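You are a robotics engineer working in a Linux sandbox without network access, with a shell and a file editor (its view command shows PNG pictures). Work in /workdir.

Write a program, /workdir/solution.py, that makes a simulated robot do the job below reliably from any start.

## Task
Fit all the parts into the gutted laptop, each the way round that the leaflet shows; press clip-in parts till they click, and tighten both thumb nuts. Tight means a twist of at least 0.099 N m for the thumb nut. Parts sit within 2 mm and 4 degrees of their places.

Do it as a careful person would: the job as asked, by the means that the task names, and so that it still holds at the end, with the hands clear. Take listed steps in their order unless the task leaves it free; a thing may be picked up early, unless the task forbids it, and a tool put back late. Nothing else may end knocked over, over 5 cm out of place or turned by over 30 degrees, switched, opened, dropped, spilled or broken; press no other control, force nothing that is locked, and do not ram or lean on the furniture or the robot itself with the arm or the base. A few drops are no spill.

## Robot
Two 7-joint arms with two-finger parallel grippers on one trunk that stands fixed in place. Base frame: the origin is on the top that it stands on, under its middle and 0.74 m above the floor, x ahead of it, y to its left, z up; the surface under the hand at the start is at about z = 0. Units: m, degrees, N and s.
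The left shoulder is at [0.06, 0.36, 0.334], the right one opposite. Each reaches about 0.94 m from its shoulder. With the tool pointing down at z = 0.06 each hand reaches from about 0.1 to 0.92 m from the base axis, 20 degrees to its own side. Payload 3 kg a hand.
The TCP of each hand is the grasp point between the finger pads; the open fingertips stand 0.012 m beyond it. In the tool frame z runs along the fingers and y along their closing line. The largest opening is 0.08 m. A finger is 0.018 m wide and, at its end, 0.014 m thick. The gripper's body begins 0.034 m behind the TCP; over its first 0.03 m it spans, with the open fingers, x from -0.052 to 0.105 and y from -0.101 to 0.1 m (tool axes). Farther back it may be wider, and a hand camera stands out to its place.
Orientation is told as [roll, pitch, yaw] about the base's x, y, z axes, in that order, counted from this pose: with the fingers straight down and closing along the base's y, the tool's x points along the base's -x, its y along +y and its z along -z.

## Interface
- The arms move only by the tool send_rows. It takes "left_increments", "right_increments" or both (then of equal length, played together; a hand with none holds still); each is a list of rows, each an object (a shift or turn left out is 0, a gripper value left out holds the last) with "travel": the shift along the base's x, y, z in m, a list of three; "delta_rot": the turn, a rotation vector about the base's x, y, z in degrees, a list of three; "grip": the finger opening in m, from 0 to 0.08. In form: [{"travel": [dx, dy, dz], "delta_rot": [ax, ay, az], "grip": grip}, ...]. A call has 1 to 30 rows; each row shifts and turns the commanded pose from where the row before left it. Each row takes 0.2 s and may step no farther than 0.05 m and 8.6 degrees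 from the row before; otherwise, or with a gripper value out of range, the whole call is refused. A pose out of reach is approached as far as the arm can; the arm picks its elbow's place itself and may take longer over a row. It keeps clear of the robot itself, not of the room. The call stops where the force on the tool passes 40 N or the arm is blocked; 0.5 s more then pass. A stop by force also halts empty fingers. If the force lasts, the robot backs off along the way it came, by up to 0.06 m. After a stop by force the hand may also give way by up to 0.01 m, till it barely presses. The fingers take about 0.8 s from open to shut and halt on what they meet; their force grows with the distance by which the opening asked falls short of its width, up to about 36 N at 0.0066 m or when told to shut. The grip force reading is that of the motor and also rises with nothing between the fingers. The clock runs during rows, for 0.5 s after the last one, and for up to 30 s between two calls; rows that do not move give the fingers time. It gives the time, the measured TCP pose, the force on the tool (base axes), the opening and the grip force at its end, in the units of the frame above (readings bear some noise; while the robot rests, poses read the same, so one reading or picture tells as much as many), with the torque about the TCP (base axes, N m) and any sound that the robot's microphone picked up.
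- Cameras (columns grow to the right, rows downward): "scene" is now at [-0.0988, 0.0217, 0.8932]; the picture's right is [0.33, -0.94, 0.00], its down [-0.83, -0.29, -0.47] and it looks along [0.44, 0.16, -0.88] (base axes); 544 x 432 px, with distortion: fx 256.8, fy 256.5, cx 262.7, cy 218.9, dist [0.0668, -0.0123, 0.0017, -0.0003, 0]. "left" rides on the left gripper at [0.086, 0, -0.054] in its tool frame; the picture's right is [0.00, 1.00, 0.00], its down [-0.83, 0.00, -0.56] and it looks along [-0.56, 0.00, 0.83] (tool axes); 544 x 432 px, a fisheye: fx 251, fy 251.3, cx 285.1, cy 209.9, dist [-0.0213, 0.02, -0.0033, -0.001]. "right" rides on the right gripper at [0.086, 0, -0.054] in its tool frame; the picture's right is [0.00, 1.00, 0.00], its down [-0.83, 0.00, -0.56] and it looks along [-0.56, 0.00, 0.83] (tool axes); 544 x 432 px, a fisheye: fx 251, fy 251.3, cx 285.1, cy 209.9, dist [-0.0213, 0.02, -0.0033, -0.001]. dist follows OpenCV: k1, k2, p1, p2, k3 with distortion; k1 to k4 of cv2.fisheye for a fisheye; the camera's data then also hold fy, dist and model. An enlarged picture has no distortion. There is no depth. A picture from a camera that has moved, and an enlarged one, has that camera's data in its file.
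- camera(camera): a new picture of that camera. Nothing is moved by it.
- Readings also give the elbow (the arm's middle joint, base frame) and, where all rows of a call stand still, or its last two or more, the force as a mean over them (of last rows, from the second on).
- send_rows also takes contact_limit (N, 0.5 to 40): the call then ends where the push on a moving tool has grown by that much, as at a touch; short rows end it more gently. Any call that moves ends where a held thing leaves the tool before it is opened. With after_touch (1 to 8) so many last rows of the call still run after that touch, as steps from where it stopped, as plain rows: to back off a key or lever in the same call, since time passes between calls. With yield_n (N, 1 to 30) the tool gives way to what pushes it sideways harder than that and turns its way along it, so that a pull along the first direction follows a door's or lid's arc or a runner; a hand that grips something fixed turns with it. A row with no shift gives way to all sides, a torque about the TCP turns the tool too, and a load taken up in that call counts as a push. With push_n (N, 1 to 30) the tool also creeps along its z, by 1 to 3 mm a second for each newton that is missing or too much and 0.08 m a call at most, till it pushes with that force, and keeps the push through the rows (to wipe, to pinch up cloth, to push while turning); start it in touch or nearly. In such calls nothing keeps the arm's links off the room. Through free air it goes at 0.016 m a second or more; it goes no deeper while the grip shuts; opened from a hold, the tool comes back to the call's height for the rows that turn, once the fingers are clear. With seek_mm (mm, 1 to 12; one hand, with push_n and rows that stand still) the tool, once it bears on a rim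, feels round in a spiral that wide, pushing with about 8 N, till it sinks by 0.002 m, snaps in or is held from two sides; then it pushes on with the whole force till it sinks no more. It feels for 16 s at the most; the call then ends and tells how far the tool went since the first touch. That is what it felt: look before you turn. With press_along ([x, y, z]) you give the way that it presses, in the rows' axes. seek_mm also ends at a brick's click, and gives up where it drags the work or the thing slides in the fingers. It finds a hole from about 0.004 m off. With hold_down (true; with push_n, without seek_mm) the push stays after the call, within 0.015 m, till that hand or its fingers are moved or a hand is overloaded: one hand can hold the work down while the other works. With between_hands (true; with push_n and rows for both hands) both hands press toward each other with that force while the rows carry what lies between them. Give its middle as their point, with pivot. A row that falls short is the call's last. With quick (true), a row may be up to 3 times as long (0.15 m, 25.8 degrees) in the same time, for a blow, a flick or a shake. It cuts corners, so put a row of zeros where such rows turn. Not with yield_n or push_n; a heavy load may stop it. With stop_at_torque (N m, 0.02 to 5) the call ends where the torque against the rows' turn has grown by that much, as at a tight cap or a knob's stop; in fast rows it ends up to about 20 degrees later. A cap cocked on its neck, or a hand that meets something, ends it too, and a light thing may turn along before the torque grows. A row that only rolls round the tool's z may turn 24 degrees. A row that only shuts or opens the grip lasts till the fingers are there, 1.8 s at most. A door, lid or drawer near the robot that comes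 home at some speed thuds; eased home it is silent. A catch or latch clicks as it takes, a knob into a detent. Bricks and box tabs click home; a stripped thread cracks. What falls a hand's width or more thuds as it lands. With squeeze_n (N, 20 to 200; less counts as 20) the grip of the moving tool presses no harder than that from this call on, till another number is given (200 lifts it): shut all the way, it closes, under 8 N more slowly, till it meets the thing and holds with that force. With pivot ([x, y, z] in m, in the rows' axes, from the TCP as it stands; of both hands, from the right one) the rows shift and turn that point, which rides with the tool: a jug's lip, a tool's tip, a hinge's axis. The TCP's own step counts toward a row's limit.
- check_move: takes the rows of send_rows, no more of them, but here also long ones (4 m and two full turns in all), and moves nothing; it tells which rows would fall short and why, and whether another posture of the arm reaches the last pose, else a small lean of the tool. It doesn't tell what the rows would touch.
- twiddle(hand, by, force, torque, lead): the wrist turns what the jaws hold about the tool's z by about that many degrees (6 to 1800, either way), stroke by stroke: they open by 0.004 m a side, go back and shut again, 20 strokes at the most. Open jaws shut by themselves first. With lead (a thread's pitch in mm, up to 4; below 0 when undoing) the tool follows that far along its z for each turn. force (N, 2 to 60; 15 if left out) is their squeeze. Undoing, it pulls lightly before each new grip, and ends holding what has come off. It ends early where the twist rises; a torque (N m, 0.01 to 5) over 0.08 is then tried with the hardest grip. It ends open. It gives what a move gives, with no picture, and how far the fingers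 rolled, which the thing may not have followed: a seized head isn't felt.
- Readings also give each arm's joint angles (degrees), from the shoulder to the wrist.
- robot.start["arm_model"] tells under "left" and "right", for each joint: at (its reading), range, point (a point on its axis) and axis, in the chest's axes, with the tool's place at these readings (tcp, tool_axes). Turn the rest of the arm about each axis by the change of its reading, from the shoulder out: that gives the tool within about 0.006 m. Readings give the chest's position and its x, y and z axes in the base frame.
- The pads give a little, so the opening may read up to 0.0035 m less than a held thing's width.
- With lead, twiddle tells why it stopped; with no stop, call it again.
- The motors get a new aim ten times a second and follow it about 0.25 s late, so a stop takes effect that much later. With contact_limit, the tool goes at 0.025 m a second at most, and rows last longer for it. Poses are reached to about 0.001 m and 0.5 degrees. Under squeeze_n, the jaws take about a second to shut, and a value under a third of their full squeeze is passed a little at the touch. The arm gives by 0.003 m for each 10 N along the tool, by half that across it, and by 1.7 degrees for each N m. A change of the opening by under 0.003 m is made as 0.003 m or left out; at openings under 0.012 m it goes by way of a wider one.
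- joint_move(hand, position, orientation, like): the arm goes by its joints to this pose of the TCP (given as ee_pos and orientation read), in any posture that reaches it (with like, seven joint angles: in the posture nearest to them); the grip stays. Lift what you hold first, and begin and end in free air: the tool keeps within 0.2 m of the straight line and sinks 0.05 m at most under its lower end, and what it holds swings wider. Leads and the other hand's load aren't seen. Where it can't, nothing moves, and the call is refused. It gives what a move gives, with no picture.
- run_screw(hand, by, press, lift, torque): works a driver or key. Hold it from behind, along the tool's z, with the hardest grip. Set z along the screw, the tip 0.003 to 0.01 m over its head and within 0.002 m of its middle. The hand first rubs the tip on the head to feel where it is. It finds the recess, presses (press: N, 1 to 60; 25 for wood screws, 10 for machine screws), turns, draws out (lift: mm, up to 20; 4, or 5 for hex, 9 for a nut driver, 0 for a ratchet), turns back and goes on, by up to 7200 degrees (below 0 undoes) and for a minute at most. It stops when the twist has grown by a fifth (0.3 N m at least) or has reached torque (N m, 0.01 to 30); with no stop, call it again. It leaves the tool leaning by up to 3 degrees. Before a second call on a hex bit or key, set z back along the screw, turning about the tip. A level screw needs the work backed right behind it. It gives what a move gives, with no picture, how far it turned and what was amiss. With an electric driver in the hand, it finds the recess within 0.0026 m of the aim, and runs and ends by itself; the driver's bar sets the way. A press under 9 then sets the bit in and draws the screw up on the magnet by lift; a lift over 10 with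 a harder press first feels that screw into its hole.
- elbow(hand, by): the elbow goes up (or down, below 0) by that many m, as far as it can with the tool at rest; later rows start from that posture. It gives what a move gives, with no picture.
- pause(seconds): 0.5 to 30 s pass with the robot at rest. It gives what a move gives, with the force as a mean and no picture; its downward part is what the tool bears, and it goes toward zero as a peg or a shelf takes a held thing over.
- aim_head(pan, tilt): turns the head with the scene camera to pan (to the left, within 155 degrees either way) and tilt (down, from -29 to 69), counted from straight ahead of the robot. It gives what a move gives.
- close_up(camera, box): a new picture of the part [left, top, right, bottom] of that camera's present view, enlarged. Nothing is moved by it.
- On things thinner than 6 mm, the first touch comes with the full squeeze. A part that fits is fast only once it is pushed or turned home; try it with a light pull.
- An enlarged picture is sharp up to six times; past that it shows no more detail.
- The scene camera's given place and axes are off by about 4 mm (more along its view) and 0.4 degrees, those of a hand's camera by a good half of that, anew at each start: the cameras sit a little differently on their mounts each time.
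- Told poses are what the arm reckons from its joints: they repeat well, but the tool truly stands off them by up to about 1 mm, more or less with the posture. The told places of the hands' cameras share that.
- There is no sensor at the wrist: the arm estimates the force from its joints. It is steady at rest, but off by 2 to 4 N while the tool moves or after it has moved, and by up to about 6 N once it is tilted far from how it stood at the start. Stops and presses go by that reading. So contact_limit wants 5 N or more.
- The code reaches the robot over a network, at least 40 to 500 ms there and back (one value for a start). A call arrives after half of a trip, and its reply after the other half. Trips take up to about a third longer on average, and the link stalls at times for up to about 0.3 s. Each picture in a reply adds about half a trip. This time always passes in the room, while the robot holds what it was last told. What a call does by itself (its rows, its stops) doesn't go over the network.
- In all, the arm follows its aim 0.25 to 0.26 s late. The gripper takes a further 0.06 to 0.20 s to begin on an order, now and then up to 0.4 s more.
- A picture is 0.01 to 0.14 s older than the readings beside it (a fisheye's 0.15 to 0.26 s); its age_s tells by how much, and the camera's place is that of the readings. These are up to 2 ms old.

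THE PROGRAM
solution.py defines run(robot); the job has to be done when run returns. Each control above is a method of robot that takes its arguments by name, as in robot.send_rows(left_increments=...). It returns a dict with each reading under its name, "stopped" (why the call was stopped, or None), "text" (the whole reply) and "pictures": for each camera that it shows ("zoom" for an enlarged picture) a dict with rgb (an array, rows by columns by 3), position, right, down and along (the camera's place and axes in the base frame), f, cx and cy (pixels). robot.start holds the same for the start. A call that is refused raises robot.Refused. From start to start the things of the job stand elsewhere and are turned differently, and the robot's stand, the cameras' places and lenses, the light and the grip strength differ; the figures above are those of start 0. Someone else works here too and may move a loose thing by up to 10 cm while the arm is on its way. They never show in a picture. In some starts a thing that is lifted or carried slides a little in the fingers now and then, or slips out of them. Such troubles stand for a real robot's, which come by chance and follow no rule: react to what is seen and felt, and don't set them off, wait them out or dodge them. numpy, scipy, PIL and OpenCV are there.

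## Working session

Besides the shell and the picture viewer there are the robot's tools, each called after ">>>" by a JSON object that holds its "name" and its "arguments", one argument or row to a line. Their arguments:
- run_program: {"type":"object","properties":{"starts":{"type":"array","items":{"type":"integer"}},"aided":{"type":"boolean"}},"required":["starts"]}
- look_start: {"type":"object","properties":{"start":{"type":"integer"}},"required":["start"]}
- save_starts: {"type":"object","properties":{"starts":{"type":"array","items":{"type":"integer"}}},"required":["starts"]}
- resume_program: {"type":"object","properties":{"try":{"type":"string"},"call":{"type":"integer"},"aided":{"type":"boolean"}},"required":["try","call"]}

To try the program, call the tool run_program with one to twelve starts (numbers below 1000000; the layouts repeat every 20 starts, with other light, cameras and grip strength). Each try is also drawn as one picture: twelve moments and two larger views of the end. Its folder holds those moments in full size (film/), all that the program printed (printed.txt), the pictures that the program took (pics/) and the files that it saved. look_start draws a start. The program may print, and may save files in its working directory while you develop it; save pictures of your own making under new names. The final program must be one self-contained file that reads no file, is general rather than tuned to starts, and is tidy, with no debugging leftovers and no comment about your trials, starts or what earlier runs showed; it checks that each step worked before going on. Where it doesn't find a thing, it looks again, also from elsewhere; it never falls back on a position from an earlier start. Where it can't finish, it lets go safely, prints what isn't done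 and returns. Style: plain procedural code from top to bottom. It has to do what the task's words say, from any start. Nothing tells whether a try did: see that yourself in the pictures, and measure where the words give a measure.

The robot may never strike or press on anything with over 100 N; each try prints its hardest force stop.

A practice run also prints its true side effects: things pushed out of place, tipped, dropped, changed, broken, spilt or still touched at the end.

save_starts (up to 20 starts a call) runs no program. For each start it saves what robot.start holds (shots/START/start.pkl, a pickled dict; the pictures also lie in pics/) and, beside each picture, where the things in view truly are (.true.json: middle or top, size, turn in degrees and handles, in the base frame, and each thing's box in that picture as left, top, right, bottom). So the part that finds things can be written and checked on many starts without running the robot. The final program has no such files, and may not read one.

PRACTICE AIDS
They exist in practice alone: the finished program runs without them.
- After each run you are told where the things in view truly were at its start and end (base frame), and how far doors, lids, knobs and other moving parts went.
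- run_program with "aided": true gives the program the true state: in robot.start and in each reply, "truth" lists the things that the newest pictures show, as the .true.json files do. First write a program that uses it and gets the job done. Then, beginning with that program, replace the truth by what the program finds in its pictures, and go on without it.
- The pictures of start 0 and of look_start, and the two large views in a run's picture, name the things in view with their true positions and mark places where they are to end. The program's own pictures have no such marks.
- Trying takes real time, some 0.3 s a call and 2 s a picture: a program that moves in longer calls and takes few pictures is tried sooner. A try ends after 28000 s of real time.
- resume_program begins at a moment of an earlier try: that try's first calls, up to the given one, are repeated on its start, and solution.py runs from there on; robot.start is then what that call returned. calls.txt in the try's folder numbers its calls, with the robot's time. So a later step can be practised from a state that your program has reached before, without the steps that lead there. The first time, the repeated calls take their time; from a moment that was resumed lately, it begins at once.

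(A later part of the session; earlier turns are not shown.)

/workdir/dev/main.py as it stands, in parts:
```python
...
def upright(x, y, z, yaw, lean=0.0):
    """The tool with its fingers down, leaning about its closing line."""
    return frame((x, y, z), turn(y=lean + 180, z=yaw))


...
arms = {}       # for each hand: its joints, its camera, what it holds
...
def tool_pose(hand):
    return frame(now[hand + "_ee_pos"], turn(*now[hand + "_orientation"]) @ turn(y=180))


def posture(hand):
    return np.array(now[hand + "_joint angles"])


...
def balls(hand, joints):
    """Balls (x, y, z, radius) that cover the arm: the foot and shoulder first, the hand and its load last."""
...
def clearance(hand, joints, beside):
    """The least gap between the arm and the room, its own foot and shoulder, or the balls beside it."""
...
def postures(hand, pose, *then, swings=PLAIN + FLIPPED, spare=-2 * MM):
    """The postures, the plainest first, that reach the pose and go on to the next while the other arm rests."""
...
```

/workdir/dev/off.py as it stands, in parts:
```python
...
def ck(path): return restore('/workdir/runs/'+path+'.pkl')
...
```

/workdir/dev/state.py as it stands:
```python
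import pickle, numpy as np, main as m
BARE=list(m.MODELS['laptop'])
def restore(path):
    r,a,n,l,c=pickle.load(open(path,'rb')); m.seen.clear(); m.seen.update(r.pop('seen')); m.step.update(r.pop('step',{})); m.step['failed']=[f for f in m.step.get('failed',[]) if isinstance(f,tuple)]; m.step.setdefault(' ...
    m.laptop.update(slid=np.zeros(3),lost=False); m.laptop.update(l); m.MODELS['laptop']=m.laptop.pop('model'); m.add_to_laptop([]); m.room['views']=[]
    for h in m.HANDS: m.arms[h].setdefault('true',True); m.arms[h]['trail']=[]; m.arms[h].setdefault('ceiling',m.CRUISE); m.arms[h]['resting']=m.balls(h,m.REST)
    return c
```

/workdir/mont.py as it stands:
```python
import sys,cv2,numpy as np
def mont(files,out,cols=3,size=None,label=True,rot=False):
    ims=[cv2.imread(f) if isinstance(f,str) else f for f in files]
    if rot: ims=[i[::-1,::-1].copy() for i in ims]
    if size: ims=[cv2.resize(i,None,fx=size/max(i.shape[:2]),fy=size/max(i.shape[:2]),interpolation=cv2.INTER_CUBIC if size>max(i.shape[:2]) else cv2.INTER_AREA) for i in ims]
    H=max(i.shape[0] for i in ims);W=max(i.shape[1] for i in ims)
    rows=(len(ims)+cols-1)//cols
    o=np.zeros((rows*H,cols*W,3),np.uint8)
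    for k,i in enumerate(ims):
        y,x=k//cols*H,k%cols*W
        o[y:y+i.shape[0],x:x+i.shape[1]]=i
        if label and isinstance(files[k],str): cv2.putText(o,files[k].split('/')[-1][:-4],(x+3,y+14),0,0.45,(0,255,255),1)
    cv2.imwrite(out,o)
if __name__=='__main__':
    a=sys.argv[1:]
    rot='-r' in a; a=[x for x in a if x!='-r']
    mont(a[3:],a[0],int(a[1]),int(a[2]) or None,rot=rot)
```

```bash
cd /workdir; cat dev/wrap.py; cat st.sh; sed -n 1,120p src/20_models.py
```

```text
import sys,time,pickle,traceback
sys.path.insert(0,'/workdir/dev')
import numpy as np, cv2
import main as m
np.set_printoptions(suppress=True,linewidth=200,legacy='1.25')
LOG=open('log.txt','w',buffering=1); T0=time.time(); N=dict(pic=0,call=0)
def log(*a): print('%4d %5.0f'%(N['call'],time.time()-T0),*a,file=LOG)
def ps(p):
    e=m.Rotation.from_matrix(p[:3,:3]).as_euler('xyz',degrees=True); return '(%.2f %.2f %.2f | %.2f %.2f %.2f)'%(*(p[:3,3]*1e3),*e)
class Proxy:
    def __init__(s,r): s._r=r; s.start=r.start; s.Refused=r.Refused
    def __getattr__(s,name):
        f=getattr(s._r,name)
        def call(**k):
            N['call']+=1
            try: r=f(**k)
            except s.Refused as e: log(name,'REFUSED',e); N['call']-=1; raise
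            if name in('camera','close_up','aim_head','check_move'): return r
            h=k.get('hand') or ('left' if 'left_increments' in k else 'right')
            opt={a:b for a,b in k.items() if 'increments' not in a and a not in('hand','position','orientation','like')}
            dq=np.abs(np.array(k['like'])-r[h+'_joint angles']).max().round() if 'like' in k else ''
            extra=[l for l in r['text'].split('\n') if not l.startswith(('left_','right_','time_s','chest','head pan','stopped in')) and 'joints allow' not in l]
            rows=k.get(h+'_increments')
            if rows: dq=np.round(np.sum([x.get('travel',[0,0,0]) for x in rows],0)*1e3,1).tolist(),np.round(np.sum([x.get('delta_rot',[0,0,0]) for x in rows],0),1).tolist()
            log(name[:4],h[0],opt or '',dq,'t',r['time_s'],'(%.1f %.1f %.1f)'%tuple(np.array(r[h+'_ee_pos'])*1e3),r[h+'_orientation'],'F',r[h+'_contact_force'],'gap',r[h+'_finger_gap'],'gf',r[h+'_gripper_force'],'STOP %s'%r['stopped'] if r['stopped'] else '',' / '.join(extra)[:400])
            return r
        return call
def pack(v):
    d={k:x for k,x in v.items() if k not in('rgb','hidden','maps')}
    d['jpg']=cv2.imencode('.jpg',np.clip(v['rgb'][...,::-1]*0.85,0,255).astype(np.uint8),[1,96,cv2.IMWRITE_JPEG_SAMPLING_FACTOR,cv2.IMWRITE_JPEG_SAMPLING_FACTOR_444])[1]; d['hid']=cv2.imencode('.png',v['hidden'])[1]; return d
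_pic=m.picture_of
def pic(robot,hand,point,reach):
    v=_pic(robot,hand,point,reach); v['n']=N['pic']; N['pic']+=1; v['hand']=hand; v['tool']=m.tool_pose(hand)
    pickle.dump(pack(v),open('v_%03d.pkl'%v['n'],'wb')); log('picture',v['n'],hand,np.round(point,3),reach); return v
m.picture_of=pic
def save(tag):
    room={k:v for k,v in m.room.items() if k!='views'}; room['seen']=m.seen; room['step']=m.step
    pickle.dump((room,m.arms,{k:v for k,v in m.now.items() if k!='pictures'},dict(m.laptop,model=m.MODELS['laptop']),N['call']),open('ck_%s.pkl'%tag,'wb')); log('CHECKPOINT',tag,'call',N['call'])
def load(path,robot):
    from state import restore
    N['call']=restore(path); m.now.update(robot.start)
    for h in m.HANDS: m.arms[h]['parked']=m.arms[h]['parked'] and abs(m.posture(h)-m.REST).max()<20
def trace(name,show):
    f=getattr(m,name)
    def g(*a,**k):
        t=time.time()
        try: r=f(*a,**k)
        except m.Trouble as e: log('<'+name,'TROUBLE',e); raise
        log('<'+name,'%.1fs'%(time.time()-t),show(a,r)); return r
    setattr(m,name,g)
def trace2(name,show):
    f=getattr(m,name)
    def g(*a,**k):
        t=time.time(); r=f(*a,**k)
        if sys._getframe(1).f_code.co_name!='clear_place': log('<'+name,'%.1fs'%(time.time()-t),show(a,r))
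        return r
    setattr(m,name,g)
def sd(c): 
    s=np.sqrt(np.diag(c)); return '±(%.2f %.2f %.2f | %.2f %.2f %.2f)'%(*(s[:3]*1e3),*np.degrees(s[3:]))
_fit=m.fit
def fit(model,guess,spread,view,reach):
    r=_fit(model,guess,spread,view,reach)
    if sys._getframe(1).f_code.co_name not in('outline_fit','calibrate','true_mount'):
        log('   fit',sys._getframe(1).f_code.co_name,'v',view.get('n'),ps(r[0]),'d',ps(m.inv(guess)@r[0]),sd(r[1]),'share %.2f'%r[2])
    return r
m.fit=fit
trace('locate',lambda a,r:(r[0],ps(r[1])))
trace('calibrate',lambda a,r:(a[1],ps(m.arms[a[1]]['mount']),ps(m.laptop['pose'])))
trace2('best_plan',lambda a,r:(round(r[0],1),r[1],round(m.heading(r[2])),ps(r[3]['tool']),r[3].get('exact'),round(r[3]['opening']*1e3)) if r[1] else None)
trace('clear_place',lambda a,r:r is not None and ps(r))
trace('pick',lambda a,r:ps(m.arms[a[1]]['load']['pose']@a[4]['tool']))
trace('set_in',lambda a,r:round(r*1e3,1))
trace('press',lambda a,r:r)
trace('push',lambda a,r:round(r*1e3,1))
trace('come_down',lambda a,r:(r[0],ps(r[1])))
trace('draw_out',lambda a,r:'')
trace('slide_laptop',lambda a,r:np.round(m.laptop['slid'],3))
trace('find_laptop',lambda a,r:ps(m.laptop['pose']))
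trace('tighten_again',lambda a,r:r)
trace('lay_down',lambda a,r:'')
trace('screw_down',lambda a,r:r)
trace('find_leaflet',lambda a,r:ps(m.room['leaflet']))
trace('inspect',lambda a,r:r is not None and ps(m.inv(a[3])@r))
trace('fit_part',lambda a,r:a[1])
_pick=m.pick
def pick(*a):
    _pick(*a); save('picked%d'%len(m.laptop['fitted']))
m.pick=pick
def steps(robot,a=None,b=19,go_on=True):
    a=len(m.laptop['fitted']) if a is None else a
    for n,(kind,seat) in list(enumerate(m.seats()))[a:b]:
        log('STEP',n,kind)
        ok=m.do_step(robot,kind,seat)
        if not ok:
            log('FAILED',n,kind); print('FAILED',n,kind)
            if not go_on or n==0: break
            try: m.recover(robot)
            except m.Trouble as e: print(e)
            m.laptop['fitted'].append(('none',np.eye(4)))
        save('done%d'%n)
    for h in m.HANDS: m.persist(robot,2,m.park,h)
def whole(robot,b=19):
    robot=Proxy(robot); ok=m.get_ready(robot); save('ready')
    if ok: steps(robot,0,b)
    return robot
SAID=[]
def _print(*a):
    t=' '.join(map(str,a)); log('SAY',t); SAID.append((len(m.laptop['fitted']),t))
m.print=_print
def report():
    import collections
    c=collections.Counter((n,t.replace('Trouble: ','').replace('the ','')[:60]) for n,t in SAID)
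    print('; '.join('%d %s%s'%(n,t,' x%d'%k if k>1 else '') for (n,t),k in list(c.items())[:12]))
_whole=whole
def whole(robot,b=19):
    try: _whole(robot,b)
    finally: report()
trace('cramped_grip',lambda a,r:r and (r[0],ps(r[1]['tool']),[np.round(j).astype(int).tolist() for j in r[1]['way']]))
trace('rake_plan',lambda a,r:(r[0],ps(r[2]['tool']),ps(r[3]),np.round(r[4],3)))
trace('rake_out',lambda a,r:'')
def resume(robot,run,tag):
    robot=Proxy(robot); load('/workdir/runs/%s/ck_%s.pkl'%(run,tag),robot); return robot
trace('roll_over',lambda a,r:a[2])
# st.sh run_start step [pattern]: the log of one step
d=/workdir/runs/$1; awk -v s="$2" '$3=="STEP"{on=($4==s)} on' $d/log.txt | grep -E "${3:- <|heard|STOP|REFUSED|STEP|FAILED|picture}" | sed 's/np.float64//g; s/-0\.0\b/0/g; s/\b0\.0\b/0/g; s/(\[0, 0, 0\], \[0, 0, 0\])//; s/, \[0, 0, 0\])/)/; s/ t [0-9.]* / /; s/  */ /g; s/^ *\([0-9]*\) [0-9]* /\1 /; s/ [0-9.]*s / /' | sed "s/stops so far.*//" | cut -c1-${W:-200}
# ---------------------------------------------------------------- what the things look like

TABLE, PINK, FLOOR, HOLE = (70, 115, 115), (220, 150, 165), (94, 101, 104), (45, 50, 50)
DARK, GREY, SILVER, STEEL, WHITE = (58, 63, 63), (118, 127, 130), (160, 171, 174), (195, 208, 208), (212, 226, 224)
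GREEN, BLUE, RED = (62, 118, 88), (62, 90, 128), (145, 72, 66)
YELLOW, GOLD, COPPER, BEIGE = (228, 200, 88), (195, 178, 90), (177, 114, 70), (215, 214, 180)


def prism(rim, low, high, colour, sharp=True):
    """The rim runs anticlockwise. Only sharp prisms have edges to measure by; the others just hide things."""
    return {"rim": np.array(rim, float) * MM, "low": low * MM, "high": high * MM, "colour": colour, "sharp": sharp,
            "shade": 0.55}


def smooth(shape):
    """A shape with rounded rims, of which only the outline shows."""
    return dict(shape, shade=1.0)


def block(x, y, wide, deep, low, high, colour, corner=0.0, sharp=True):
    rim = []
    for k, (sx, sy) in enumerate(((1, 1), (-1, 1), (-1, -1), (1, -1))):
        for a in np.radians(90 * k + np.linspace(0, 90, 4 if corner else 1)):
            rim.append((x + sx * (wide / 2 - corner) + corner * np.cos(a),
                        y + sy * (deep / 2 - corner) + corner * np.sin(a)))
    return prism(rim, low, high, colour, sharp)


def patch(left, right, front, back, level, colour):
    return block((left + right) / 2, (front + back) / 2, right - left, back - front, level, level, colour)


def disc(x, y, wide, low, high, colour, deep=None, sharp=True):
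    a = np.linspace(0, 2 * np.pi, 20, endpoint=False)
    return prism(np.c_[x + wide / 2 * np.cos(a), y + (deep or wide) / 2 * np.sin(a)], low, high, colour, sharp)


def pipe_side(offset):
    a = np.radians(np.linspace(0, 90, 7))
    first = np.c_[-31 - (15 + offset) * np.sin(a), 15 - (15 + offset) * np.cos(a)]
    second = np.c_[-61 + (15 - offset) * np.cos(a), 31 + (15 - offset) * np.sin(a)]
    return np.vstack([(14, -offset), first, second, (-116, 46 - offset)])


BOARD_POSTS = ((-66, -14), (-66, 82), (130, -14), (130, 82), (32, 34))
PINS = [(-66, 82, 18.5), (130, -14, 18.5), (-140, -6, 16.8), (-112, -6, 16.8), (-146, 31, 16.5), (-100, 77, 16.5),
        *((x, y, 16.5) for x in (-148, 148) for y in (-51, -89))]
BOSSES = [(x, y) for x in (-162, 0, 162) for y in (-106, 106)]
WALLS = ((0, -113.7, 328, 2.5), (-168.7, -65, 2.5, 88), (-168.7, 60, 2.5, 98), (168.7, -24, 2.5, 170),
         (168.7, 97, 2.5, 24), (0, 113.7, 55, 2.5), (-125, 113.7, 78, 2.5), (125, 113.7, 78, 2.5))
CARD_SOCKETS = ((38, 26, 65.5), (38, -24, 65.5), (89, 28, 19.9))
CHIPS = ((-96.5, 23.5, 7.4), (-96.5, 11.5, 7.4), (-96.5, -0.5, 7.4), (-28.9, 34.9, 14.7), (-13.5, 36.4, 9.6),
         (-38, -16, 8.5), (23.5, 0.4, 7.5), (53.8, 0.4, 7.7), (84, 0, 8.75))
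MODELS = {
    "laptop": [
        block(0, 0, 339.5, 229.5, 0, 10, FLOOR, sharp=False),
        *(disc(x, y, 8.1, 13, 13, GOLD) for x, y in BOARD_POSTS),
        *(disc(x, -6, 7.3, 11.9, 11.9, GOLD) for x in (-140, -112)),
        *(disc(x, y, 3.6, 10, top - 2, FLOOR, sharp=False) for x, y, top in PINS),
        *(disc(x, y, 1.9, top, top, WHITE) for x, y, top in PINS),
        *(disc(x, y, 6, 10, 16.2, DARK, sharp=False) for x, y in BOSSES),
        *(disc(x, y, 3.2, 16.3, 16.3, GOLD) for x, y in BOSSES),
        *(block(x, 105, 40, 12, 10, 16.8, STEEL, sharp=False) for x in (-57, 57)),
        *(block(x, 105, 36.6, 8.5, 18, 18, WHITE) for x in (-57, 57)),
        *(block(*wall, 10, 17.6, FLOOR, sharp=False) for wall in WALLS),
        *(block(*wall, 17.7, 17.7, STEEL) for wall in WALLS)],
    "main board": [
        block(0, 0, 208.15, 108.15, 0, 1.6, BLUE, 2), block(-19, 0, 21.7, 29.7, 1.6, 10.6, STEEL, 0.7),
        disc(-98, 48, 4.5, 1.61, 1.61, HOLE), disc(98, -48, 4.5, 1.61, 1.61, HOLE),
        block(-68, 16, 34, 34, 1.6, 4.9, BEIGE),
        *(disc(-68, y, 9.3, 1.6, 7.55, GOLD) for y in (46, -14)),
        *(disc(-68, y, 5, 7.55, 14.5, STEEL, sharp=False) for y in (46, -14)),
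        *(disc(-68, y, 3, 17, 17, WHITE) for y in (46, -14)),
        *(block(x, y, wide, 23.6, 1.6, 4.9, DARK) for x, y, wide in CARD_SOCKETS),
        *(block(x, y - 10.7, wide, 2.2, 4.95, 4.95, GOLD) for x, y, wide in CARD_SOCKETS),
        block(-56, -40, 77.5, 15.9, 1.6, 4.9, DARK), block(-93.65, -40, 2.2, 15.9, 4.95, 4.95, GOLD),
        disc(89, -22, 16, 1.6, 4.9, DARK), disc(89, -22, 8.1, 4.95, 4.95, GOLD),
        block(27, 50.5, 34.2, 5.2, 1.6, 2.9, WHITE),
        *(block(x, -50.6, 14.2, 5.2, 1.6, 2.9, WHITE) for x in (11, 37, 67)),
        *(block(x, y, wide, wide, 1.8, 1.8, DARK) for x, y, wide in CHIPS)],
    "processor": [
        block(0, 0, 37.7, 37.7, 0, 1.6, GREEN), block(0, 0, 18.1, 11.9, 1.6, 2.5, GREY),
        prism([(-18.1, -18.1), (-10, -18.1), (-18.1, -10)], 1.65, 1.65, YELLOW)],
    "solid state stick": [
        block(0, 0, 80.3, 22.1, 0, 1.65, DARK), block(9.1, 0, 47.6, 17.5, 1.65, 3.45, DARK, sharp=False),
        patch(-14, 32.2, -8.06, 8.06, 3.5, WHITE), patch(-40.1, -36, -10.2, 10.2, 1.66, GOLD)],
    "wifi card": [
        block(0, 0, 22.15, 30.2, 0, 1.68, RED, 1), block(0, 0, 18, 18, 1.68, 3.45, GREY, sharp=False),
        block(0, 0, 17.1, 17.1, 3.5, 3.5, WHITE), *(disc(x, 12, 2.7, 2.9, 2.9, GOLD) for x in (-5, 5)),
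        patch(-9.06, -3.75, -14.9, -11.35, 1.69, GOLD), patch(-1.35, 9.5, -14.9, -11.35, 1.69, GOLD)],
    "ram module": [
        block(0, 0, 67.9, 30.2, 0, 1.64, GREEN, 1),
        *(block(16.07 * k, 2, 12.1, 18.1, 1.64, 3.27, DARK) for k in (-1.5, -0.5, 0.5, 1.5)),
        patch(-32.3, -10.2, -14.9, -11.35, 1.65, GOLD), patch(-6.8, 31.7, -14.9, -11.35, 1.65, GOLD)],
    "coin cell": [disc(0, 0, 19.5, 0, 3.1, STEEL)],
    "cooling fan": [
        block(0, 0, 56.2, 56.2, 0, 9.85, DARK, 3), block(0, 0, 55.8, 55.8, 9.9, 9.9, STEEL, 3),
        disc(0, 0, 38.1, 9.91, 9.91, DARK), disc(0, 0, 15.1, 9.92, 9.92, STEEL),
        prism([(0, 27.2), (-6.75, 20.1), (6.75, 20.1)], 9.92, 9.92, RED),
        *(disc(s, s, 4.5, 9.91, 9.91, HOLE) for s in (-23, 23))],
    "port board": [
        block(0, 0, 62.25, 28.15, 0, 1.56, GREEN, 2), block(-23.5, 0, 16.5, 14.5, 1.56, 9.3, STEEL),
        block(10.55, 0, 8.9, 18, 1.56, 7.8, WHITE), *(disc(x, 0, 4.4, 1.57, 1.57, HOLE) for x in (-3, 25))],
    "heat sink": [
        block(0, 0, 30, 76, 10.7, 13.7, GREY, 4), *(disc(0, y, 5.9, 13.71, 13.71, HOLE) for y in (-30, 30)),
        block(-86.8, 46.2, 57.8, 16.2, 0, 13.3, COPPER),
        prism(np.vstack([pipe_side(-5), pipe_side(5)[::-1]]), 13.8, 15.5, COPPER)],
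    "thumb nut": [
        disc(0, 0, 15, 9, 9, GOLD), disc(0, 0, 16.2, 0, 8.3, HOLE, sharp=False), disc(0, 0, 5.9, 9.01, 9.01, HOLE)],
    "hinge cover": [smooth(block(0, 0, 43.8, 15.65, 0, 10.2, GREY, 0.6))],
    "charging jack": [
        smooth(block(0, 0, 17.9, 13.8, 0.7, 10.7, YELLOW, 1)), patch(-8.06, -1.94, -7.17, 7.17, 11.3, STEEL)],
    "hard disk": [
        block(0, 0, 78.1, 53.6, 0, 8.3, SILVER), patch(-21.75, 34.25, -21, 21, 8.9, WHITE),
        patch(-39, -32.7, -18, 18, 8.9, DARK)],
    "battery": [
        block(0, 0, 160, 55.6, 0, 8.4, DARK), patch(-64.3, 14.2, -22.1, -9, 8.9, WHITE),
        patch(54.1, 72.8, 19.9, 28.2, 8.9, WHITE)],
    "speaker": [
        block(0, 0, 24.1, 50.2, 0, 9, DARK, 3.5), disc(0, 0, 16.15, 9.5, 9.5, STEEL, 25.7),
```

```bash
cd /workdir; sed -n 120,202p src/20_models.py; W=260 sh st.sh 079_start153 11 '.' | sed -n '/<set_in/,$p' | grep -v '   fit' | head -60
```

```text
        block(0, 0, 24.1, 50.2, 0, 9, DARK, 3.5), disc(0, 0, 16.15, 9.5, 9.5, STEEL, 25.7),
        *(disc(0, y, 8.45, 9.55, 9.55, BLUE) for y in (-19, 19)),
        *(disc(0, y, 4.3, 9.56, 9.56, HOLE) for y in (-19, 19))],
}
ALIKE_AFTER = {"coin cell": 30, "thumb nut": 30, "hinge cover": 180, "speaker": 180}
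TRAY = 14 * MM                        # the height of the cards on their tray
LEAFLET, TABLE_DEPTH = 0.423, 0.78    # the leaflet's width, and the table's size from front to back
PITCH, TIGHT = 0.8 * MM, 0.125        # the studs' thread, and the twist to tighten to (N m)
SLIDE = 0.04                          # how far the laptop may be slid from where it stands
CARDS = ("processor", "solid state stick", "wifi card", "ram module", "coin cell")
ROUND = ("coin cell", "thumb nut")
BLOCKS = ("hinge cover", "charging jack")               # these look much the same from any side
CLIP_IN = CARDS + BLOCKS + ("hard disk", "battery")
HEMMED_IN = ("hinge cover", "hard disk", "battery")     # these leave the fingers little room to open

# The leaflet's steps: each part and where its foot belongs in the laptop.
STEPS = (("main board", 32, 34, 13),
         ("processor", -36, 50, 17.9), ("solid state stick", -24, -6, 17.9), ("wifi card", 121, 62, 17.9),
         ("ram module", 70, 60, 17.9), ("ram module", 70, 10, 17.9), ("coin cell", 121, 12, 17.9),
         ("cooling fan", -123, 54, 10), ("port board", -137, -6, 11.9),
         ("heat sink", -36, 50, 10), ("thumb nut", -36, 80, 23.5), ("thumb nut", -36, 20, 23.5),
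         ("hinge cover", -57, 105, 10), ("hinge cover", 57, 105, 10), ("charging jack", 158, 72, 10),
         ("hard disk", 85, -70, 10), ("battery", -44, -70, 10), ("speaker", -148, -70, 10), ("speaker", 148, -70, 10))

# Grips that leave the fingers room in the laptop, the best first: where on the part (x, y), the closing line,
# the width there, the fingertips' height over the part's foot, and how far over its seat the part is let go.
GRIPS = {"main board": [(-19, 0, "y", 29.7, 7.6, 0)],
         "processor": [(0, 0, "x", 37.7, -1.2, 0)],
         "solid state stick": [(5, 0, "y", 22.1, -1.2, 0)],
         "wifi card": [(0, 0, "x", 22.15, -1.0, 1.2)],
         "ram module": [(x, 0, "y", 30.2, -1.2, 0) for x in (0, 20, -20)],
         "coin cell": [(0, 0, "y", 20.1, 0.3, 2.4)],
         "cooling fan": [(0, 0, "y", 56.2, 4.5, 0), (0, 0, "x", 56.2, 5.5, 0)],
         "port board": [(10.5, 0, "y", 18, 2.5, 0)],
         "heat sink": [(-46, 23, "x", 10, 12, 0)],
         "thumb nut": [(0, 0, "x", 16.2, 4.2, 0)],
         "hinge cover": [(0, 6.5, "x", 43.8, 5.7, 3)],
         "charging jack": [(-2, 0, "y", 13.8, 4.5, 0)],
         "hard disk": [(0, 0, "y", 53.6, 3, 0)],
         "battery": [(x, 0, "y", 55.6, 3, 0) for x in (0, 22, -25, -50, 62)],
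         "speaker": [(0, 0, "y", 50.2, 3, 0), (0, 0, "x", 24.1, 4.5, 4.5)]}
# The blocks by which a part can be fetched out of a corner: where (x, y), their size, and the fingertips' height.
HANDLES = {"main board": [(-19, 0, 21.7, 29.7, 4)],
           "processor": [(0, 0, 37.7, 37.7, -1.2)],
           "solid state stick": [(0, 0, 80.3, 22.1, -1.2)],
           "wifi card": [(0, 0, 22.15, 30.2, -1.2)],
           "ram module": [(0, 0, 67.9, 30.2, -1.2)],
           "coin cell": [(0, 0, 20.1, 20.1, 0.3)],
           "cooling fan": [(0, 0, 56.2, 56.2, 1.5)],
           "port board": [(10.5, 0, 8.9, 18, 2.5), (-23.5, 0, 16.5, 14.5, 2.5)],
           "heat sink": [(-46, 23, 10, 16, 10), (0, 0, 30, 76, 8)],
           "thumb nut": [(0, 0, 16.2, 16.2, 1.5)],
           "hinge cover": [(0, 0, 43.8, 15.65, 1.5)],
           "charging jack": [(0, 0, 17.9, 13.8, 1.5)],
           "hard disk": [(0, 0, 78.1, 53.6, 1.5)],
           "battery": [(0, 0, 160, 55.6, 1.5)],
           "speaker": [(0, 0, 24.1, 50.2, 1.5)]}
# How high each part is where the fingers take it.
SIDES = {"main board": 10.6, "port board": 7.8, "heat sink": 15.5}
# The flat top on which a thing is pressed or drawn along: where (x, y), how high, and how far from there it extends.
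TOPS = {"main board": (-19, 0, 10.6, 5, 8), "processor": (0, 0, 2.5, 5, 3),
        "solid state stick": (0, 0, 3.5, 10, 4), "wifi card": (0, 0, 3.5, 5, 5), "ram module": (0, 0, 3.27, 22, 5),
        "coin cell": (0, 0, 2.85, 5, 5), "cooling fan": (0, 0, 9.9, 18, 18), "port board": (10.5, 0, 7.8, 2, 5),
        "heat sink": (0, 0, 15.5, 8, 2), "thumb nut": (0, 0, 9, 3, 3), "hinge cover": (0, 0, 10.2, 14, 3),
        "charging jack": (0, 0, 11.3, 4, 3), "hard disk": (0, 0, 8.9, 22, 15), "battery": (0, 0, 8.4, 45, 15),
        "speaker": (0, 0, 9.5, 5, 15)}

# How a part may lie after a fall. It is set right by rolling it about the x axis.
UPSET = {"processor on its back": [block(0, 0, 37.7, 37.7, 0.9, 2.5, GREEN)],
         "solid state stick on its back": [block(0, 0, 22.1, 80.3, 1.8, 3.45, DARK)],
         "wifi card on its back": [block(0, 0, 22.15, 30.2, 1.8, 3.5, RED, 1)],
         "ram module on its back": [block(0, 0, 30.2, 67.9, 1.6, 3.27, GREEN, 1)],
         "thumb nut on its side": [smooth(block(0, 0, 15, 9, 5, 12, GOLD))],
         "hinge cover on its side": [smooth(block(0, 0, 43.8, 10.2, 0, 15.65, GREY, 0.6))],
         "charging jack on its back": [smooth(block(0, 0, 17.9, 13.8, 0.3, 10.5, YELLOW, 1))],
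         "charging jack on its side": [smooth(block(0, 0, 17.9, 10, 0, 14, YELLOW, 1))],
         "charging jack on its end": [smooth(block(0, 0, 13.8, 10, 0, 17.9, YELLOW, 1))],
         "speaker on its back": [block(0, 0, 24.1, 50.2, 0.5, 9.5, DARK, 3.5)]}
HOLLOW = [block(0, 0, 40.2, 12.2, 10.2, 10.2, DARK)]    # what shows of a hinge cover only when it is on its back
MODELS.update(UPSET)
HANDLES.update({kind: [(0, 0, *2 * shape["rim"].max(0) / MM, 1.5 if shape["high"] > 5 * MM else -1.2)]
                for kind, (shape,) in UPSET.items()})
TOPS.update({kind: (0, 0, shape["high"] / MM, 3, 3) for kind, (shape,) in UPSET.items()})
1057 <set_in 4.3
1058 send r ([0, 0, 0], [0, 0, -90]) (304.9 295.8 43.8) [0, 0, 90.1] F [-0.5, 0.7, 4.5] gap 0.0145 gf 37.6 
1059 twid r {'by': 720.0, 'lead': 0.8, 'torque': 0.125} (304.9 295.4 40.7) [-0.3, 0.3, 89.6] F [0.2, 0.8, -0.1] gap 0.0251 gf 0 fingers rolled: 720.0 / strokes: 6
1060 twid r {'by': 720.0, 'lead': 0.8, 'torque': 0.125} (307.4 302.4 41.1) [-0.6, 0.2, 86.3] F [-3.1, -0.1, 1.0] gap 0.0794 gf 0.2 fingers rolled: 720.0 / strokes: 7
1061 twid r {'by': 720.0, 'lead': 0.8, 'torque': 0.125} (308.8 302.6 39.6) [-0.6, -0.7, 75.6] F [-1.3, 0.2, -0.7] gap 0.0249 gf 0.1 STOP the twist at the wrist rose to the torque asked for fingers rolled: 596.0 / strokes: 6 / stopped: the twist at the wrist ro
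1062 twid r {'by': 120, 'lead': 0.8, 'torque': 0.15625, 'force': 36} (308.5 302.6 39.5) [-0.5, -0.7, 75.0] F [-0.7, -0.1, -0.2] gap 0.0244 gf 0 STOP the twist at the wrist rose to the torque asked for fingers rolled: 2.0 / strokes: 2 / stopped: the twist at th
1063 send r ([0, 0, 18.0]) (308.3 302.7 57.8) [-0.5, -0.7, 75.0] F [0.8, 0.9, -0.8] gap 0.0244 gf 0 
1063 <screw_down True
1064 send r ([-0.1, -0.1, 12.2]) (308.2 302.6 69.2) [-0.5, -0.7, 75.0] F [1.1, 0.4, -0.5] gap 0.0244 gf 0.1 
1065 join r 0 (319.2 352.4 99.7) [0, 0, 74.9] F [0, 0.8, -0.9] gap 0.0244 gf 0.1 
1066 send r (319.7 352.2 100.3) [0, 0, 74.9] F [1.5, -0.3, -2.0] gap 0.0594 gf 0 
1067 picture 183 right [0.302 0.288 0.024] 0.12
1067 fit measure_laptop v 183 (284.05 259.26 0.14 | -0.21 0.08 -89.94) d (0.43 -0.53 -0.01 | -0.00 0.00 0.06) ±(0.19 0.21 0.34 | 0.14 0.13 0.15) share 0.12
1067 fit measure_laptop v 183 (288.71 263.47 0.06 | -0.18 0.08 -89.71) d (-3.79 4.13 -0.08 | 0.03 -0.00 0.29) ±(0.18 0.10 0.23 | 0.12 0.11 0.08) share 0.39
1067 fit measure_laptop v 183 (288.73 263.42 -0.05 | -0.14 0.06 -89.71) d (0.05 0.02 -0.11 | 0.04 -0.02 0.00) ±(0.17 0.09 0.22 | 0.11 0.11 0.07) share 0.39
1068 picture 184 right [0.309 0.299 0.031] 0.021315
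1068 fit inspect v 184 (308.38 301.33 23.56 | -0.13 -0.18 -89.59) d (-1.82 -0.21 0.12 | 0.01 -0.24 0.12) ±(0.29 0.25 0.60 | 1.43 1.44 1.86) share 0.20
1068 fit inspect v 184 (308.03 301.74 27.43 | 0.13 0.95 -90.02) d (-2.24 -0.57 0.99 | 0.27 0.89 -0.31) ±(0.27 0.21 0.51 | 1.32 1.22 1.68) share 0.66
1068 fit inspect v 184 (307.85 300.93 29.92 | 0.24 -0.35 -89.75) d (-1.44 -0.76 0.48 | 0.38 -0.41 -0.04) ±(0.26 0.20 0.47 | 1.26 1.15 1.62) share 0.80
1068 <inspect (-1.44 -0.76 6.48 | 0.38 -0.41 -0.04)
1068 <best_plan (0.4, 'right', -90, '(-0.00 -0.00 16.90 | 180.00 0.00 -90.00)', True, 28)
1069 join r 1.0 (307.6 301.3 69.4) [0, -0.1, 0] F [0.6, 0.7, -0.3] gap 0.0594 gf 0 
1070 send r (307.6 301.3 69.5) [0, -0.1, 0.5] F [0.5, 1.8, 0.2] gap 0.0244 gf 0.1 
1071 send r ([0.2, -0.3, -2.5]) (308.0 300.2 68.3) [0, -0.1, 0.5] F [0.6, 1.5, 0.2] gap 0.0244 gf 0 
1072 send r ([0, 0.6, -2.5]) (308.0 301.3 65.3) [0, -0.1, 0.5] F [-0.8, -0.3, -1.2] gap 0.0244 gf 0 
1073 send r ([0, -0.3, -2.5]) (307.7 301.3 62.8) [0, -0.1, 0.5] F [-0.8, 0.5, -1.1] gap 0.0244 gf 0 
1074 send r ([0.2, -0.3, -2.5]) (308.4 300.3 60.7) [0, -0.1, 0.5] F [-0.4, 0.6, 0.5] gap 0.0244 gf 0 
1075 send r ([-0.4, 0.5, -2.5]) (308.1 301.0 58.3) [0, -0.1, 0.5] F [0, -0.3, 0.7] gap 0.0244 gf 0.1 
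1076 send r ([-0.2, 0, -2.5]) (308.3 301.2 55.8) [0, -0.1, 0.5] F [0, 0.2, 0.1] gap 0.0244 gf 0 
1077 send r ([-0.3, -0.2, -2.5]) (307.5 300.9 53.7) [0, -0.1, 0.5] F [-0.4, 0.3, 0.7] gap 0.0244 gf 0 
1078 send r ([0.3, 0, -2.5]) (307.9 301.0 50.7) [0, -0.1, 0.5] F [-0.5, 0.7, 0.4] gap 0.0244 gf 0 
1079 send r ([0, 0, -2.5]) (307.6 300.8 48.8) [0, -0.1, 0.5] F [0.1, 0.8, -0.8] gap 0.0244 gf 0.2 
1080 send r ([0.2, 0, -2.0]) (307.7 300.7 46.2) [0, -0.1, 0.5] F [-0.3, 0.7, 0.4] gap 0.0244 gf 0 
1081 send r ([0, 0, 0], [0, 0, -90]) (308.6 301.2 46.7) [0, 0.2, -73.3] F [0.1, 0.2, -0.6] gap 0.0244 gf 0.1 right hand out of reach, approached as far as the arm can: row 8 (row 8: the arm would meet the robot's body; short by 0 m and 7.0 degrees)
1082 twid r {'by': 720.0, 'lead': 0.8, 'torque': 0.125} (308.3 300.9 46.1) [0.1, 0.1, -73.2] F [-0.2, 0.4, 0] gap 0 gf 28.4 STOP the jaws are shut, and hold nothing fingers rolled: 0 / strokes: 0 / stopped: the jaws are shut, and hold nothing
1083 twid r {'by': 120, 'lead': 0.8, 'torque': 0.15625, 'force': 36} (308.3 300.9 46.1) [0.1, 0.1, -73.2] F [-0.2, 0.4, -0.3] gap 0 gf 28.4 STOP the jaws are shut, and hold nothing fingers rolled: 0 / strokes: 0 / stopped: the jaws are shut, and hold nothing
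1084 send r ([0, 0, 18.0]) (308.4 300.9 55.3) [0.1, 0.1, -73.2] F [-0.8, -1.0, -0.8] gap 0 gf 28.8 right hand out of reach, approached as far as the arm can: row 3 (row 3: the arm would meet the other arm; short by 0.005 m and 0 degrees)
1085 send r ([-0.1, 0, 8.8]) (308.5 300.9 55.3) [0.1, 0.1, -73.2] F [-0.8, -1.1, -0.8] gap 0 gf 28.7 right hand out of reach, approached as far as the arm can: row 1 (row 1: the arm would meet the other arm; short by 0.004 m and 0 degrees)
1086 send r ([-0.2, 0, 8.8]) (308.5 300.9 55.3) [0.1, 0.1, -73.2] F [-0.8, -0.9, -1.1] gap 0 gf 28.8 right hand out of reach, approached as far as the arm can: row 1 (row 1: the arm would meet the other arm; short by 0.004 m and 0 degrees)
1086 <screw_down TROUBLE the right hand fell short of its aim
1086 <tighten_again TROUBLE the right hand fell short of its aim
1086 <fit_part TROUBLE the right hand fell short of its aim
1086 SAY Trouble: the right hand fell short of its aim.
1087 send r ([0, 0, 14.7]) (308.5 300.9 55.3) [0.1, 0.1, -73.2] F [-0.9, -0.9, -1.0] gap 0 gf 28.4 right hand out of reach, approached as far as the arm can: row 1 (row 1: the arm would meet the other arm; short by 0.015 m and 0 degrees)
1088 send r ([0, 0, 14.7]) (308.5 300.9 55.3) [0.1, 0.1, -73.2] F [-0.8, -1.2, -1.0] gap 0 gf 28.8 right hand out of reach, approached as far as the arm can: row 1 (row 1: the arm would meet the other arm; short by 0.015 m and 0 degrees)
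1089 send r ([0, 0, 14.7]) (308.5 300.9 55.3) [0.1, 0.1, -73.2] F [-0.8, -0.9, -0.8] gap 0 gf 28.7 right hand out of reach, approached as far as the arm can: row 1 (row 1: the arm would meet the other arm; short by 0.015 m and 0 degrees)
1089 SAY Trouble: the right hand fell short of its aim.
1090 send r ([0, 0, 14.7]) (308.5 300.9 55.3) [0.1, 0.1, -73.2] F [-0.8, -1.0, -0.9] gap 0 gf 29.0 right hand out of reach, approached as far as the arm can: row 1 (row 1: the arm would meet the other arm; short by 0.015 m and 0 degrees)
1091 send r ([0, 0, 14.7]) (308.5 300.9 55.3) [0.1, 0.1, -73.2] F [-0.8, -1.2, -0.8] gap 0 gf 28.9 right hand out of reach, approached as far as the arm can: row 1 (row 1: the arm would meet the other arm; short by 0.015 m and 0 degrees)
1092 send r ([0, 0, 14.7]) (308.5 300.9 55.3) [0.1, 0.1, -73.2] F [-0.9, -0.9, -0.9] gap 0 gf 28.7 right hand out of reach, approached as far as the arm can: row 1 (row 1: the arm would meet the other arm; short by 0.015 m and 0 degrees)
1092 SAY Trouble: the right hand fell short of its aim.
1093 send r ([0, 0, 14.7]) (308.5 300.9 55.3) [0.1, 0.1, -73.2] F [-0.9, -1.0, -1.0] gap 0 gf 28.6 right hand out of reach, approached as far as the arm can: row 1 (row 1: the arm would meet the other arm; short by 0.015 m and 0 degrees)
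1094 send r ([0, 0, 14.7]) (308.5 300.9 55.3) [0.1, 0.1, -73.2] F [-0.9, -0.9, -1.0] gap 0 gf 28.4 right hand out of reach, approached as far as the arm can: row 1 (row 1: the arm would meet the other arm; short by 0.015 m and 0 degrees)
1095 send r ([0, 0, 14.7]) (308.5 300.9 55.3) [0.1, 0.1, -73.2] F [-0.8, -1.0, -0.9] gap 0 gf 28.5 right hand out of reach, approached as far as the arm can: row 1 (row 1: the arm would meet the other arm; short by 0.015 m and 0 degrees)
1095 SAY Trouble: the right hand fell short of its aim.
1096 send r ([0, 0, 14.7]) (308.5 300.9 55.3) [0.1, 0.1, -73.2] F [-0.9, -0.9, -1.1] gap 0 gf 28.9 right hand out of reach, approached as far as the arm can: row 1 (row 1: the arm would meet the other arm; short by 0.015 m and 0 degrees)
1097 send r ([0, 0, 14.7]) (308.5 300.9 55.3) [0.1, 0.1, -73.2] F [-0.9, -0.9, -1.0] gap 0 gf 28.6 right hand out of reach, approached as far as the arm can: row 1 (row 1: the arm would meet the other arm; short by 0.015 m and 0 degrees)
1098 send r ([0, 0, 14.7]) (308.5 300.9 55.3) [0.1, 0.1, -73.2] F [-0.8, -1.0, -0.9] gap 0 gf 28.4 right hand out of reach, approached as far as the arm can: row 1 (row 1: the arm would meet the other arm; short by 0.015 m and 0 degrees)
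1098 SAY Trouble: the right hand fell short of its aim.
1099 send r ([0, 0, 14.7]) (308.5 300.9 55.3) [0.1, 0.1, -73.2] F [-1.0, -0.9, -1.0] gap 0 gf 28.6 right hand out of reach, approached as far as the arm can: row 1 (row 1: the arm would meet the other arm; short by 0.015 m and 0 degrees)
```

```bash
cd /workdir; ls runs/079_start153 | grep -v '^v_' | head -60; sed -n '1057,1064p' runs/079_start153/calls.txt | cut -c1-600; cat dev/off.py
```

```text
calls.txt
ck_done0.pkl
ck_done1.pkl
ck_done10.pkl
ck_done11.pkl
ck_done12.pkl
ck_done13.pkl
ck_done14.pkl
ck_done15.pkl
ck_done16.pkl
ck_done17.pkl
ck_done18.pkl
ck_done2.pkl
ck_done3.pkl
ck_done4.pkl
ck_done5.pkl
ck_done6.pkl
ck_done7.pkl
ck_done8.pkl
ck_done9.pkl
ck_picked0.pkl
ck_picked1.pkl
ck_picked10.pkl
ck_picked11.pkl
ck_picked2.pkl
ck_picked3.pkl
ck_picked4.pkl
ck_picked5.pkl
ck_picked6.pkl
ck_picked7.pkl
ck_picked8.pkl
ck_picked9.pkl
ck_ready.pkl
film
film.png
log.txt
pics
printed.txt
solution.py
1057 1673.3 s send_rows
1058 1675.7 s send_rows
1059 1727.1 s twiddle
1060 1815.7 s twiddle
1061 1864.1 s twiddle
1062 1875.3 s twiddle
1063 1876.7 s send_rows
1064 1877.7 s send_rows
import sys,glob,pickle,json,time; sys.path[:0]=['/workdir/dev','/workdir']
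import main as m
from main import *
from mont import mont
np.set_printoptions(suppress=True,linewidth=200)
def unpack(d):
    d=dict(d); d['rgb']=cv2.imdecode(d.pop('jpg'),1)[...,::-1].astype(np.float32)/0.85; d['hidden']=cv2.imdecode(d.pop('hid'),0); return d
def rundir(run): return sorted(glob.glob(f'/workdir/runs/{run}'))[-1]
def views(run,ids=None):
    d=rundir(run); return [unpack(pickle.load(open(f,'rb'))) for f in (sorted(glob.glob(d+'/v_*.pkl')) if ids is None else [d+'/v_%03d.pkl'%i for i in ids])]
def bgr(v,mask=False):
    im=np.clip(v['rgb'][...,::-1],0,255).astype(np.uint8).copy()
    if mask: im[v['hidden']>0,2]=np.minimum(im[v['hidden']>0,2].astype(int)+50,255)
    return im
def ps(p):
    e=Rotation.from_matrix(p[:3,:3]).as_euler('xyz',degrees=True); return '(%.2f %.2f %.2f | %.2f %.2f %.2f)'%(*(p[:3,3]*1e3),*e)
NAMES={'gutted laptop':'laptop','laptop speaker':'speaker','slim hard disk':'hard disk','flat battery pack':'battery'}
def truth(k):
    out=[]
    for f in glob.glob(f'/workdir/shots/{k}/pics/*.true.json'):
        for t in json.load(open(f))['things']:
            n=NAMES.get(t['name'],t['name']); p=flat(*t['centre'][:2],t['foot_top_z'][0],t['yaw'])
            if n=='heat sink': p=p@flat(.0505,-.008,0)
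            if not any(a==n and apart(b,p)<0.003 for a,b in out): out.append((n,p))
    return out
def setup(run,ids=None):
    r,a,n=pickle.load(open(rundir(run)+'/state.pkl','rb')); room.clear(); room.update(r); arms.update(a); now.update(n)
    room['views']=V=views(run,ids)
    for v in V: v['maps']={}
    return V
def overlay(model,pose,v,col=(255,0,255),im=None):
    pts=visible_edges(model,edge_points(model),pose,v)[0]; im=bgr(v,1) if im is None else im
    for p in project(v,carry(pose,pts)): cv2.circle(im,tuple((p*16).astype(int)),8,col,-1,cv2.LINE_AA,4)
    return im
CARDS=('processor','solid state stick','wifi card','ram module','coin cell')
COUNT={'ram module':2,'speaker':2,'hinge cover':2,'thumb nut':2}
from state import restore, BARE
def ck(path): return restore('/workdir/runs/'+path+'.pkl')
def seat_of(n): return flat(*np.array(STEPS[n][1:])*MM)
def show_fit(model,pose,v,scale=2,span=0.4):
    """edge points: green found, red missed"""
    pts,normal,step,sc=visible_edges(model,edge_points(model),pose,v)
    px=project(v,carry(pose,pts)); tg,clear=find_edges(v,px,normal,step,np.maximum(span*MM,2/sc)*sc)
    miss=((px-tg)*normal).sum(1)/sc; im=cv2.resize(bgr(v,1),None,fx=scale,fy=scale,interpolation=cv2.INTER_CUBIC)
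    for p,c,mi,s in zip(px,clear,miss,sc):
        ok=c*(abs(mi)<max(0.25*MM,1/s)); cv2.circle(im,tuple((((p+.5)*scale-.5)*16).astype(int)),20,(0,int(255*ok),int(255*(1-ok))),-1,cv2.LINE_AA,4)
    return im
def P(x,y,z,a,b,c): return frame(np.array([x,y,z])*MM,turn(a,b,c))
PAL=[(0,0,255),(0,128,255),(0,200,200),(0,200,0),(200,200,0),(255,0,0),(255,0,255),(128,0,128),(0,0,0),(90,90,90),(0,80,140),(140,80,0),(80,140,0),(150,150,255),(255,150,150)]
def scatter(x,y,c=None,xl=None,yl=None,size=(480,400)):
    im=np.full((size[1],size[0],3),255,np.uint8); xl=xl or (min(x),max(x)); yl=yl or (min(y),max(y))
    X=lambda v:int(35+(v-xl[0])/(xl[1]-xl[0])*(size[0]-45)); Y=lambda v:int(size[1]-20-(v-yl[0])/(yl[1]-yl[0])*(size[1]-30))
    for v in np.linspace(*xl,7): cv2.line(im,(X(v),0),(X(v),size[1]-20),(220,)*3); cv2.putText(im,'%.3g'%v,(X(v)-12,size[1]-5),0,.4,(0,0,0))
    for v in np.linspace(*yl,7): cv2.line(im,(35,Y(v)),(size[0],Y(v)),(220,)*3); cv2.putText(im,'%.3g'%v,(0,Y(v)+4),0,.4,(0,0,0))
    for i,(a,b) in enumerate(zip(x,y)): cv2.circle(im,(X(a),Y(b)),2,PAL[int(c[i])%15] if c is not None else (0,0,0),-1)
    return im
```

```bash
cd /workdir; cat > /tmp/a.py <<'E'
import sys; sys.path.insert(0,'/workdir/dev')
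from off import *
ck('079_start153/ck_picked11')
print(posture('left'),posture('right'),tool_pose('left')[:3,3])
B=arms['left']['resting']; print(B.round(3))
for yaw in range(-120,200,15):
    p=upright(.308,.301,.046,yaw)
    j=next(postures('right',p,spare=-0.1),None)
    if j is None: print(yaw,None); continue
    own=balls('right',j)
    d=norm(own[6:,None,:3]-B[:,:3],axis=2)-own[6:,None,3]-B[:,3]
    a,b=np.unravel_index(d.argmin(),d.shape)
    print(yaw,j.round(),'clear %.3f'%clearance('right',j,B),'gap %.3f'%d.min(),a+6,b)
E
python /tmp/a.py; grep -n "join r" runs/079_start153/log.txt | sed -n '/10[3-9][0-9] /p' | cut -c1-150 | head; grep CHECKPOINT runs/079_start153/log.txt | sed -n '20,26p'
```

```text
[  1.  -44.9  -0.4 109.9  -0.3 115.1 -44.4] [  52.    34.6   -0.1  110.9    0.    34.5 -126.9] [0.2962 0.3598 0.6459]
[[ 0.06   0.36   0.04   0.086]
 [ 0.06   0.36   0.077  0.086]
 [ 0.06   0.36   0.117  0.086]
 [ 0.06   0.36   0.217  0.075]
 [ 0.06   0.305  0.334  0.075]
 [ 0.06   0.415  0.334  0.075]
 [-0.051  0.36   0.446  0.07 ]
 [-0.105  0.315  0.616  0.075]
 [-0.105  0.405  0.616  0.075]
 [-0.064  0.36   0.726  0.07 ]
 [ 0.118  0.36   0.81   0.085]
 [ 0.027  0.36   0.768  0.085]
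 [ 0.208  0.3    0.853  0.062]
 [ 0.208  0.42   0.853  0.062]
 [ 0.245  0.309  0.707  0.032]
 [ 0.271  0.335  0.707  0.032]
 [ 0.296  0.36   0.707  0.032]
 [ 0.322  0.385  0.707  0.032]
 [ 0.347  0.411  0.707  0.032]
 [ 0.231  0.426  0.712  0.019]
 [ 0.254  0.402  0.726  0.024]
 [ 0.31   0.33   0.698  0.023]
 [ 0.327  0.347  0.698  0.023]
 [ 0.275  0.339  0.646  0.01 ]
 [ 0.317  0.381  0.646  0.01 ]
 [ 0.296  0.36   0.766  0.051]
 [ 0.275  0.381  0.771  0.046]
 [ 0.296  0.36   0.826  0.05 ]
 [ 0.296  0.36   0.896  0.055]]
-120 [  69.   50.    0.   87.   -0.   43. -171.] clear 0.034 gap 0.054 13 4
-105 [  69.   50.    0.   87.   -0.   43. -186.] clear 0.034 gap 0.054 13 4
-90 [  69.   50.    0.   87.   -0.   43. -201.] clear 0.034 gap 0.054 13 4
-75 [  42.   57.   35.   85.  -38.   50. -196.] clear 0.057 gap 0.077 14 2
-60 [ 97.  57. -35.  85.  38.  50. 109.] clear 0.012 gap 0.032 10 4
-45 [ 97.  57. -35.  85.  38.  50.  94.] clear 0.012 gap 0.032 10 4
-30 [69. 50.  0. 87. -0. 43. 99.] clear 0.034 gap 0.054 13 4
-15 [69. 50.  0. 87. -0. 43. 84.] clear 0.034 gap 0.054 13 4
0 [69. 50.  0. 87. -0. 43. 69.] clear 0.034 gap 0.054 13 4
15 [69. 50.  0. 87. -0. 43. 54.] clear 0.034 gap 0.054 13 4
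30 [69. 50. -0. 87. -0. 43. 39.] clear 0.034 gap 0.054 13 4
45 [69. 50. -0. 87. -0. 43. 24.] clear 0.034 gap 0.054 13 4
60 [69. 50.  0. 87. -0. 43.  9.] clear 0.034 gap 0.054 13 4
75 [69. 50.  0. 87. -0. 43. -6.] clear 0.034 gap 0.054 13 4
90 [ 69.  50.   0.  87.  -0.  43. -21.] clear 0.034 gap 0.054 13 4
105 [ 69.  50.   0.  87.  -0.  43. -36.] clear 0.034 gap 0.054 13 4
120 [ 69.  50.   0.  87.  -0.  43. -51.] clear 0.034 gap 0.054 13 4
135 [ 69.  50.   0.  87.  -0.  43. -66.] clear 0.034 gap 0.054 13 4
150 [ 69.  50.   0.  87.  -0.  43. -81.] clear 0.034 gap 0.054 13 4
165 [ 69.  50.   0.  87.  -0.  43. -96.] clear 0.034 gap 0.054 13 4
180 [  69.   50.    0.   87.   -0.   43. -111.] clear 0.034 gap 0.054 13 4
195 [  69.   50.    0.   87.   -0.   43. -126.] clear 0.034 gap 0.054 13 4
1371: 959  1059 join r  1.0 t 1532.6 (403.2 340.6 99.4) [-0.1, 0.2, 49.3] F [0.5, 0.3, -0.2] gap 0.0249 gf 0.1  
1383: 963  1062 join r  1.0 t 1537.3 (333.8 201.8 99.6) [-0.2, -0.2, 56.8] F [0.9, 1.3, -0.5] gap 0.0598 gf 0.1  
1384: 964  1063 join r  5.0 t 1539.6 (218.7 -37.2 99.8) [-0.3, 0.0, 63.7] F [-0.6, -0.2, -0.5] gap 0.0598 gf 0.0  
1385: 965  1064 join r  4.0 t 1541.2 (87.6 136.1 200.4) [0.0, 0.0, 86.8] F [-0.5, 0.0, -0.2] gap 0.0598 gf 0.1  
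1392: 967  1069 join r  4.0 t 1546.6 (387.5 130.4 359.8) [0.1, -0.2, 56.5] F [1.1, 0.2, -1.2] gap 0.0598 gf 0.1  
1395: 969  1070 join r  1.0 t 1549.0 (299.7 134.6 220.3) [0.0, 7.2, 34.3] F [0.0, 0.4, 0.8] gap 0.0598 gf 0.0  
1396: 970  1071 join r  0.0 t 1550.2 (235.6 127.8 150.4) [0.2, 11.2, 23.2] F [-0.6, 1.3, -0.7] gap 0.0598 gf 0.0  
1397: 971  1071 join r  1.0 t 1551.4 (158.4 107.9 79.9) [0.1, 14.9, 12.4] F [0.4, 0.8, 0.2] gap 0.0598 gf 0.1  
1402: 974  1072 join r  1.0 t 1554.2 (100.2 95.1 69.7) [0.0, 14.7, 11.3] F [0.9, -0.2, 0.3] gap 0.0477 gf 0.0  
1420: 989  1079 join r  0.0 t 1576.3 (183.4 109.0 69.9) [0.0, 14.8, 32.4] F [0.4, 0.9, -0.4] gap 0.015 gf 36.9  
 859   865 CHECKPOINT picked9 call 859
 892   894 CHECKPOINT done9 call 892
 927   920 CHECKPOINT picked10 call 927
 962  1062 CHECKPOINT done10 call 962
 988  1078 CHECKPOINT picked11 call 988
1035  1105 CHECKPOINT picked11 call 1035
1116  1295 CHECKPOINT done11 call 1116
```

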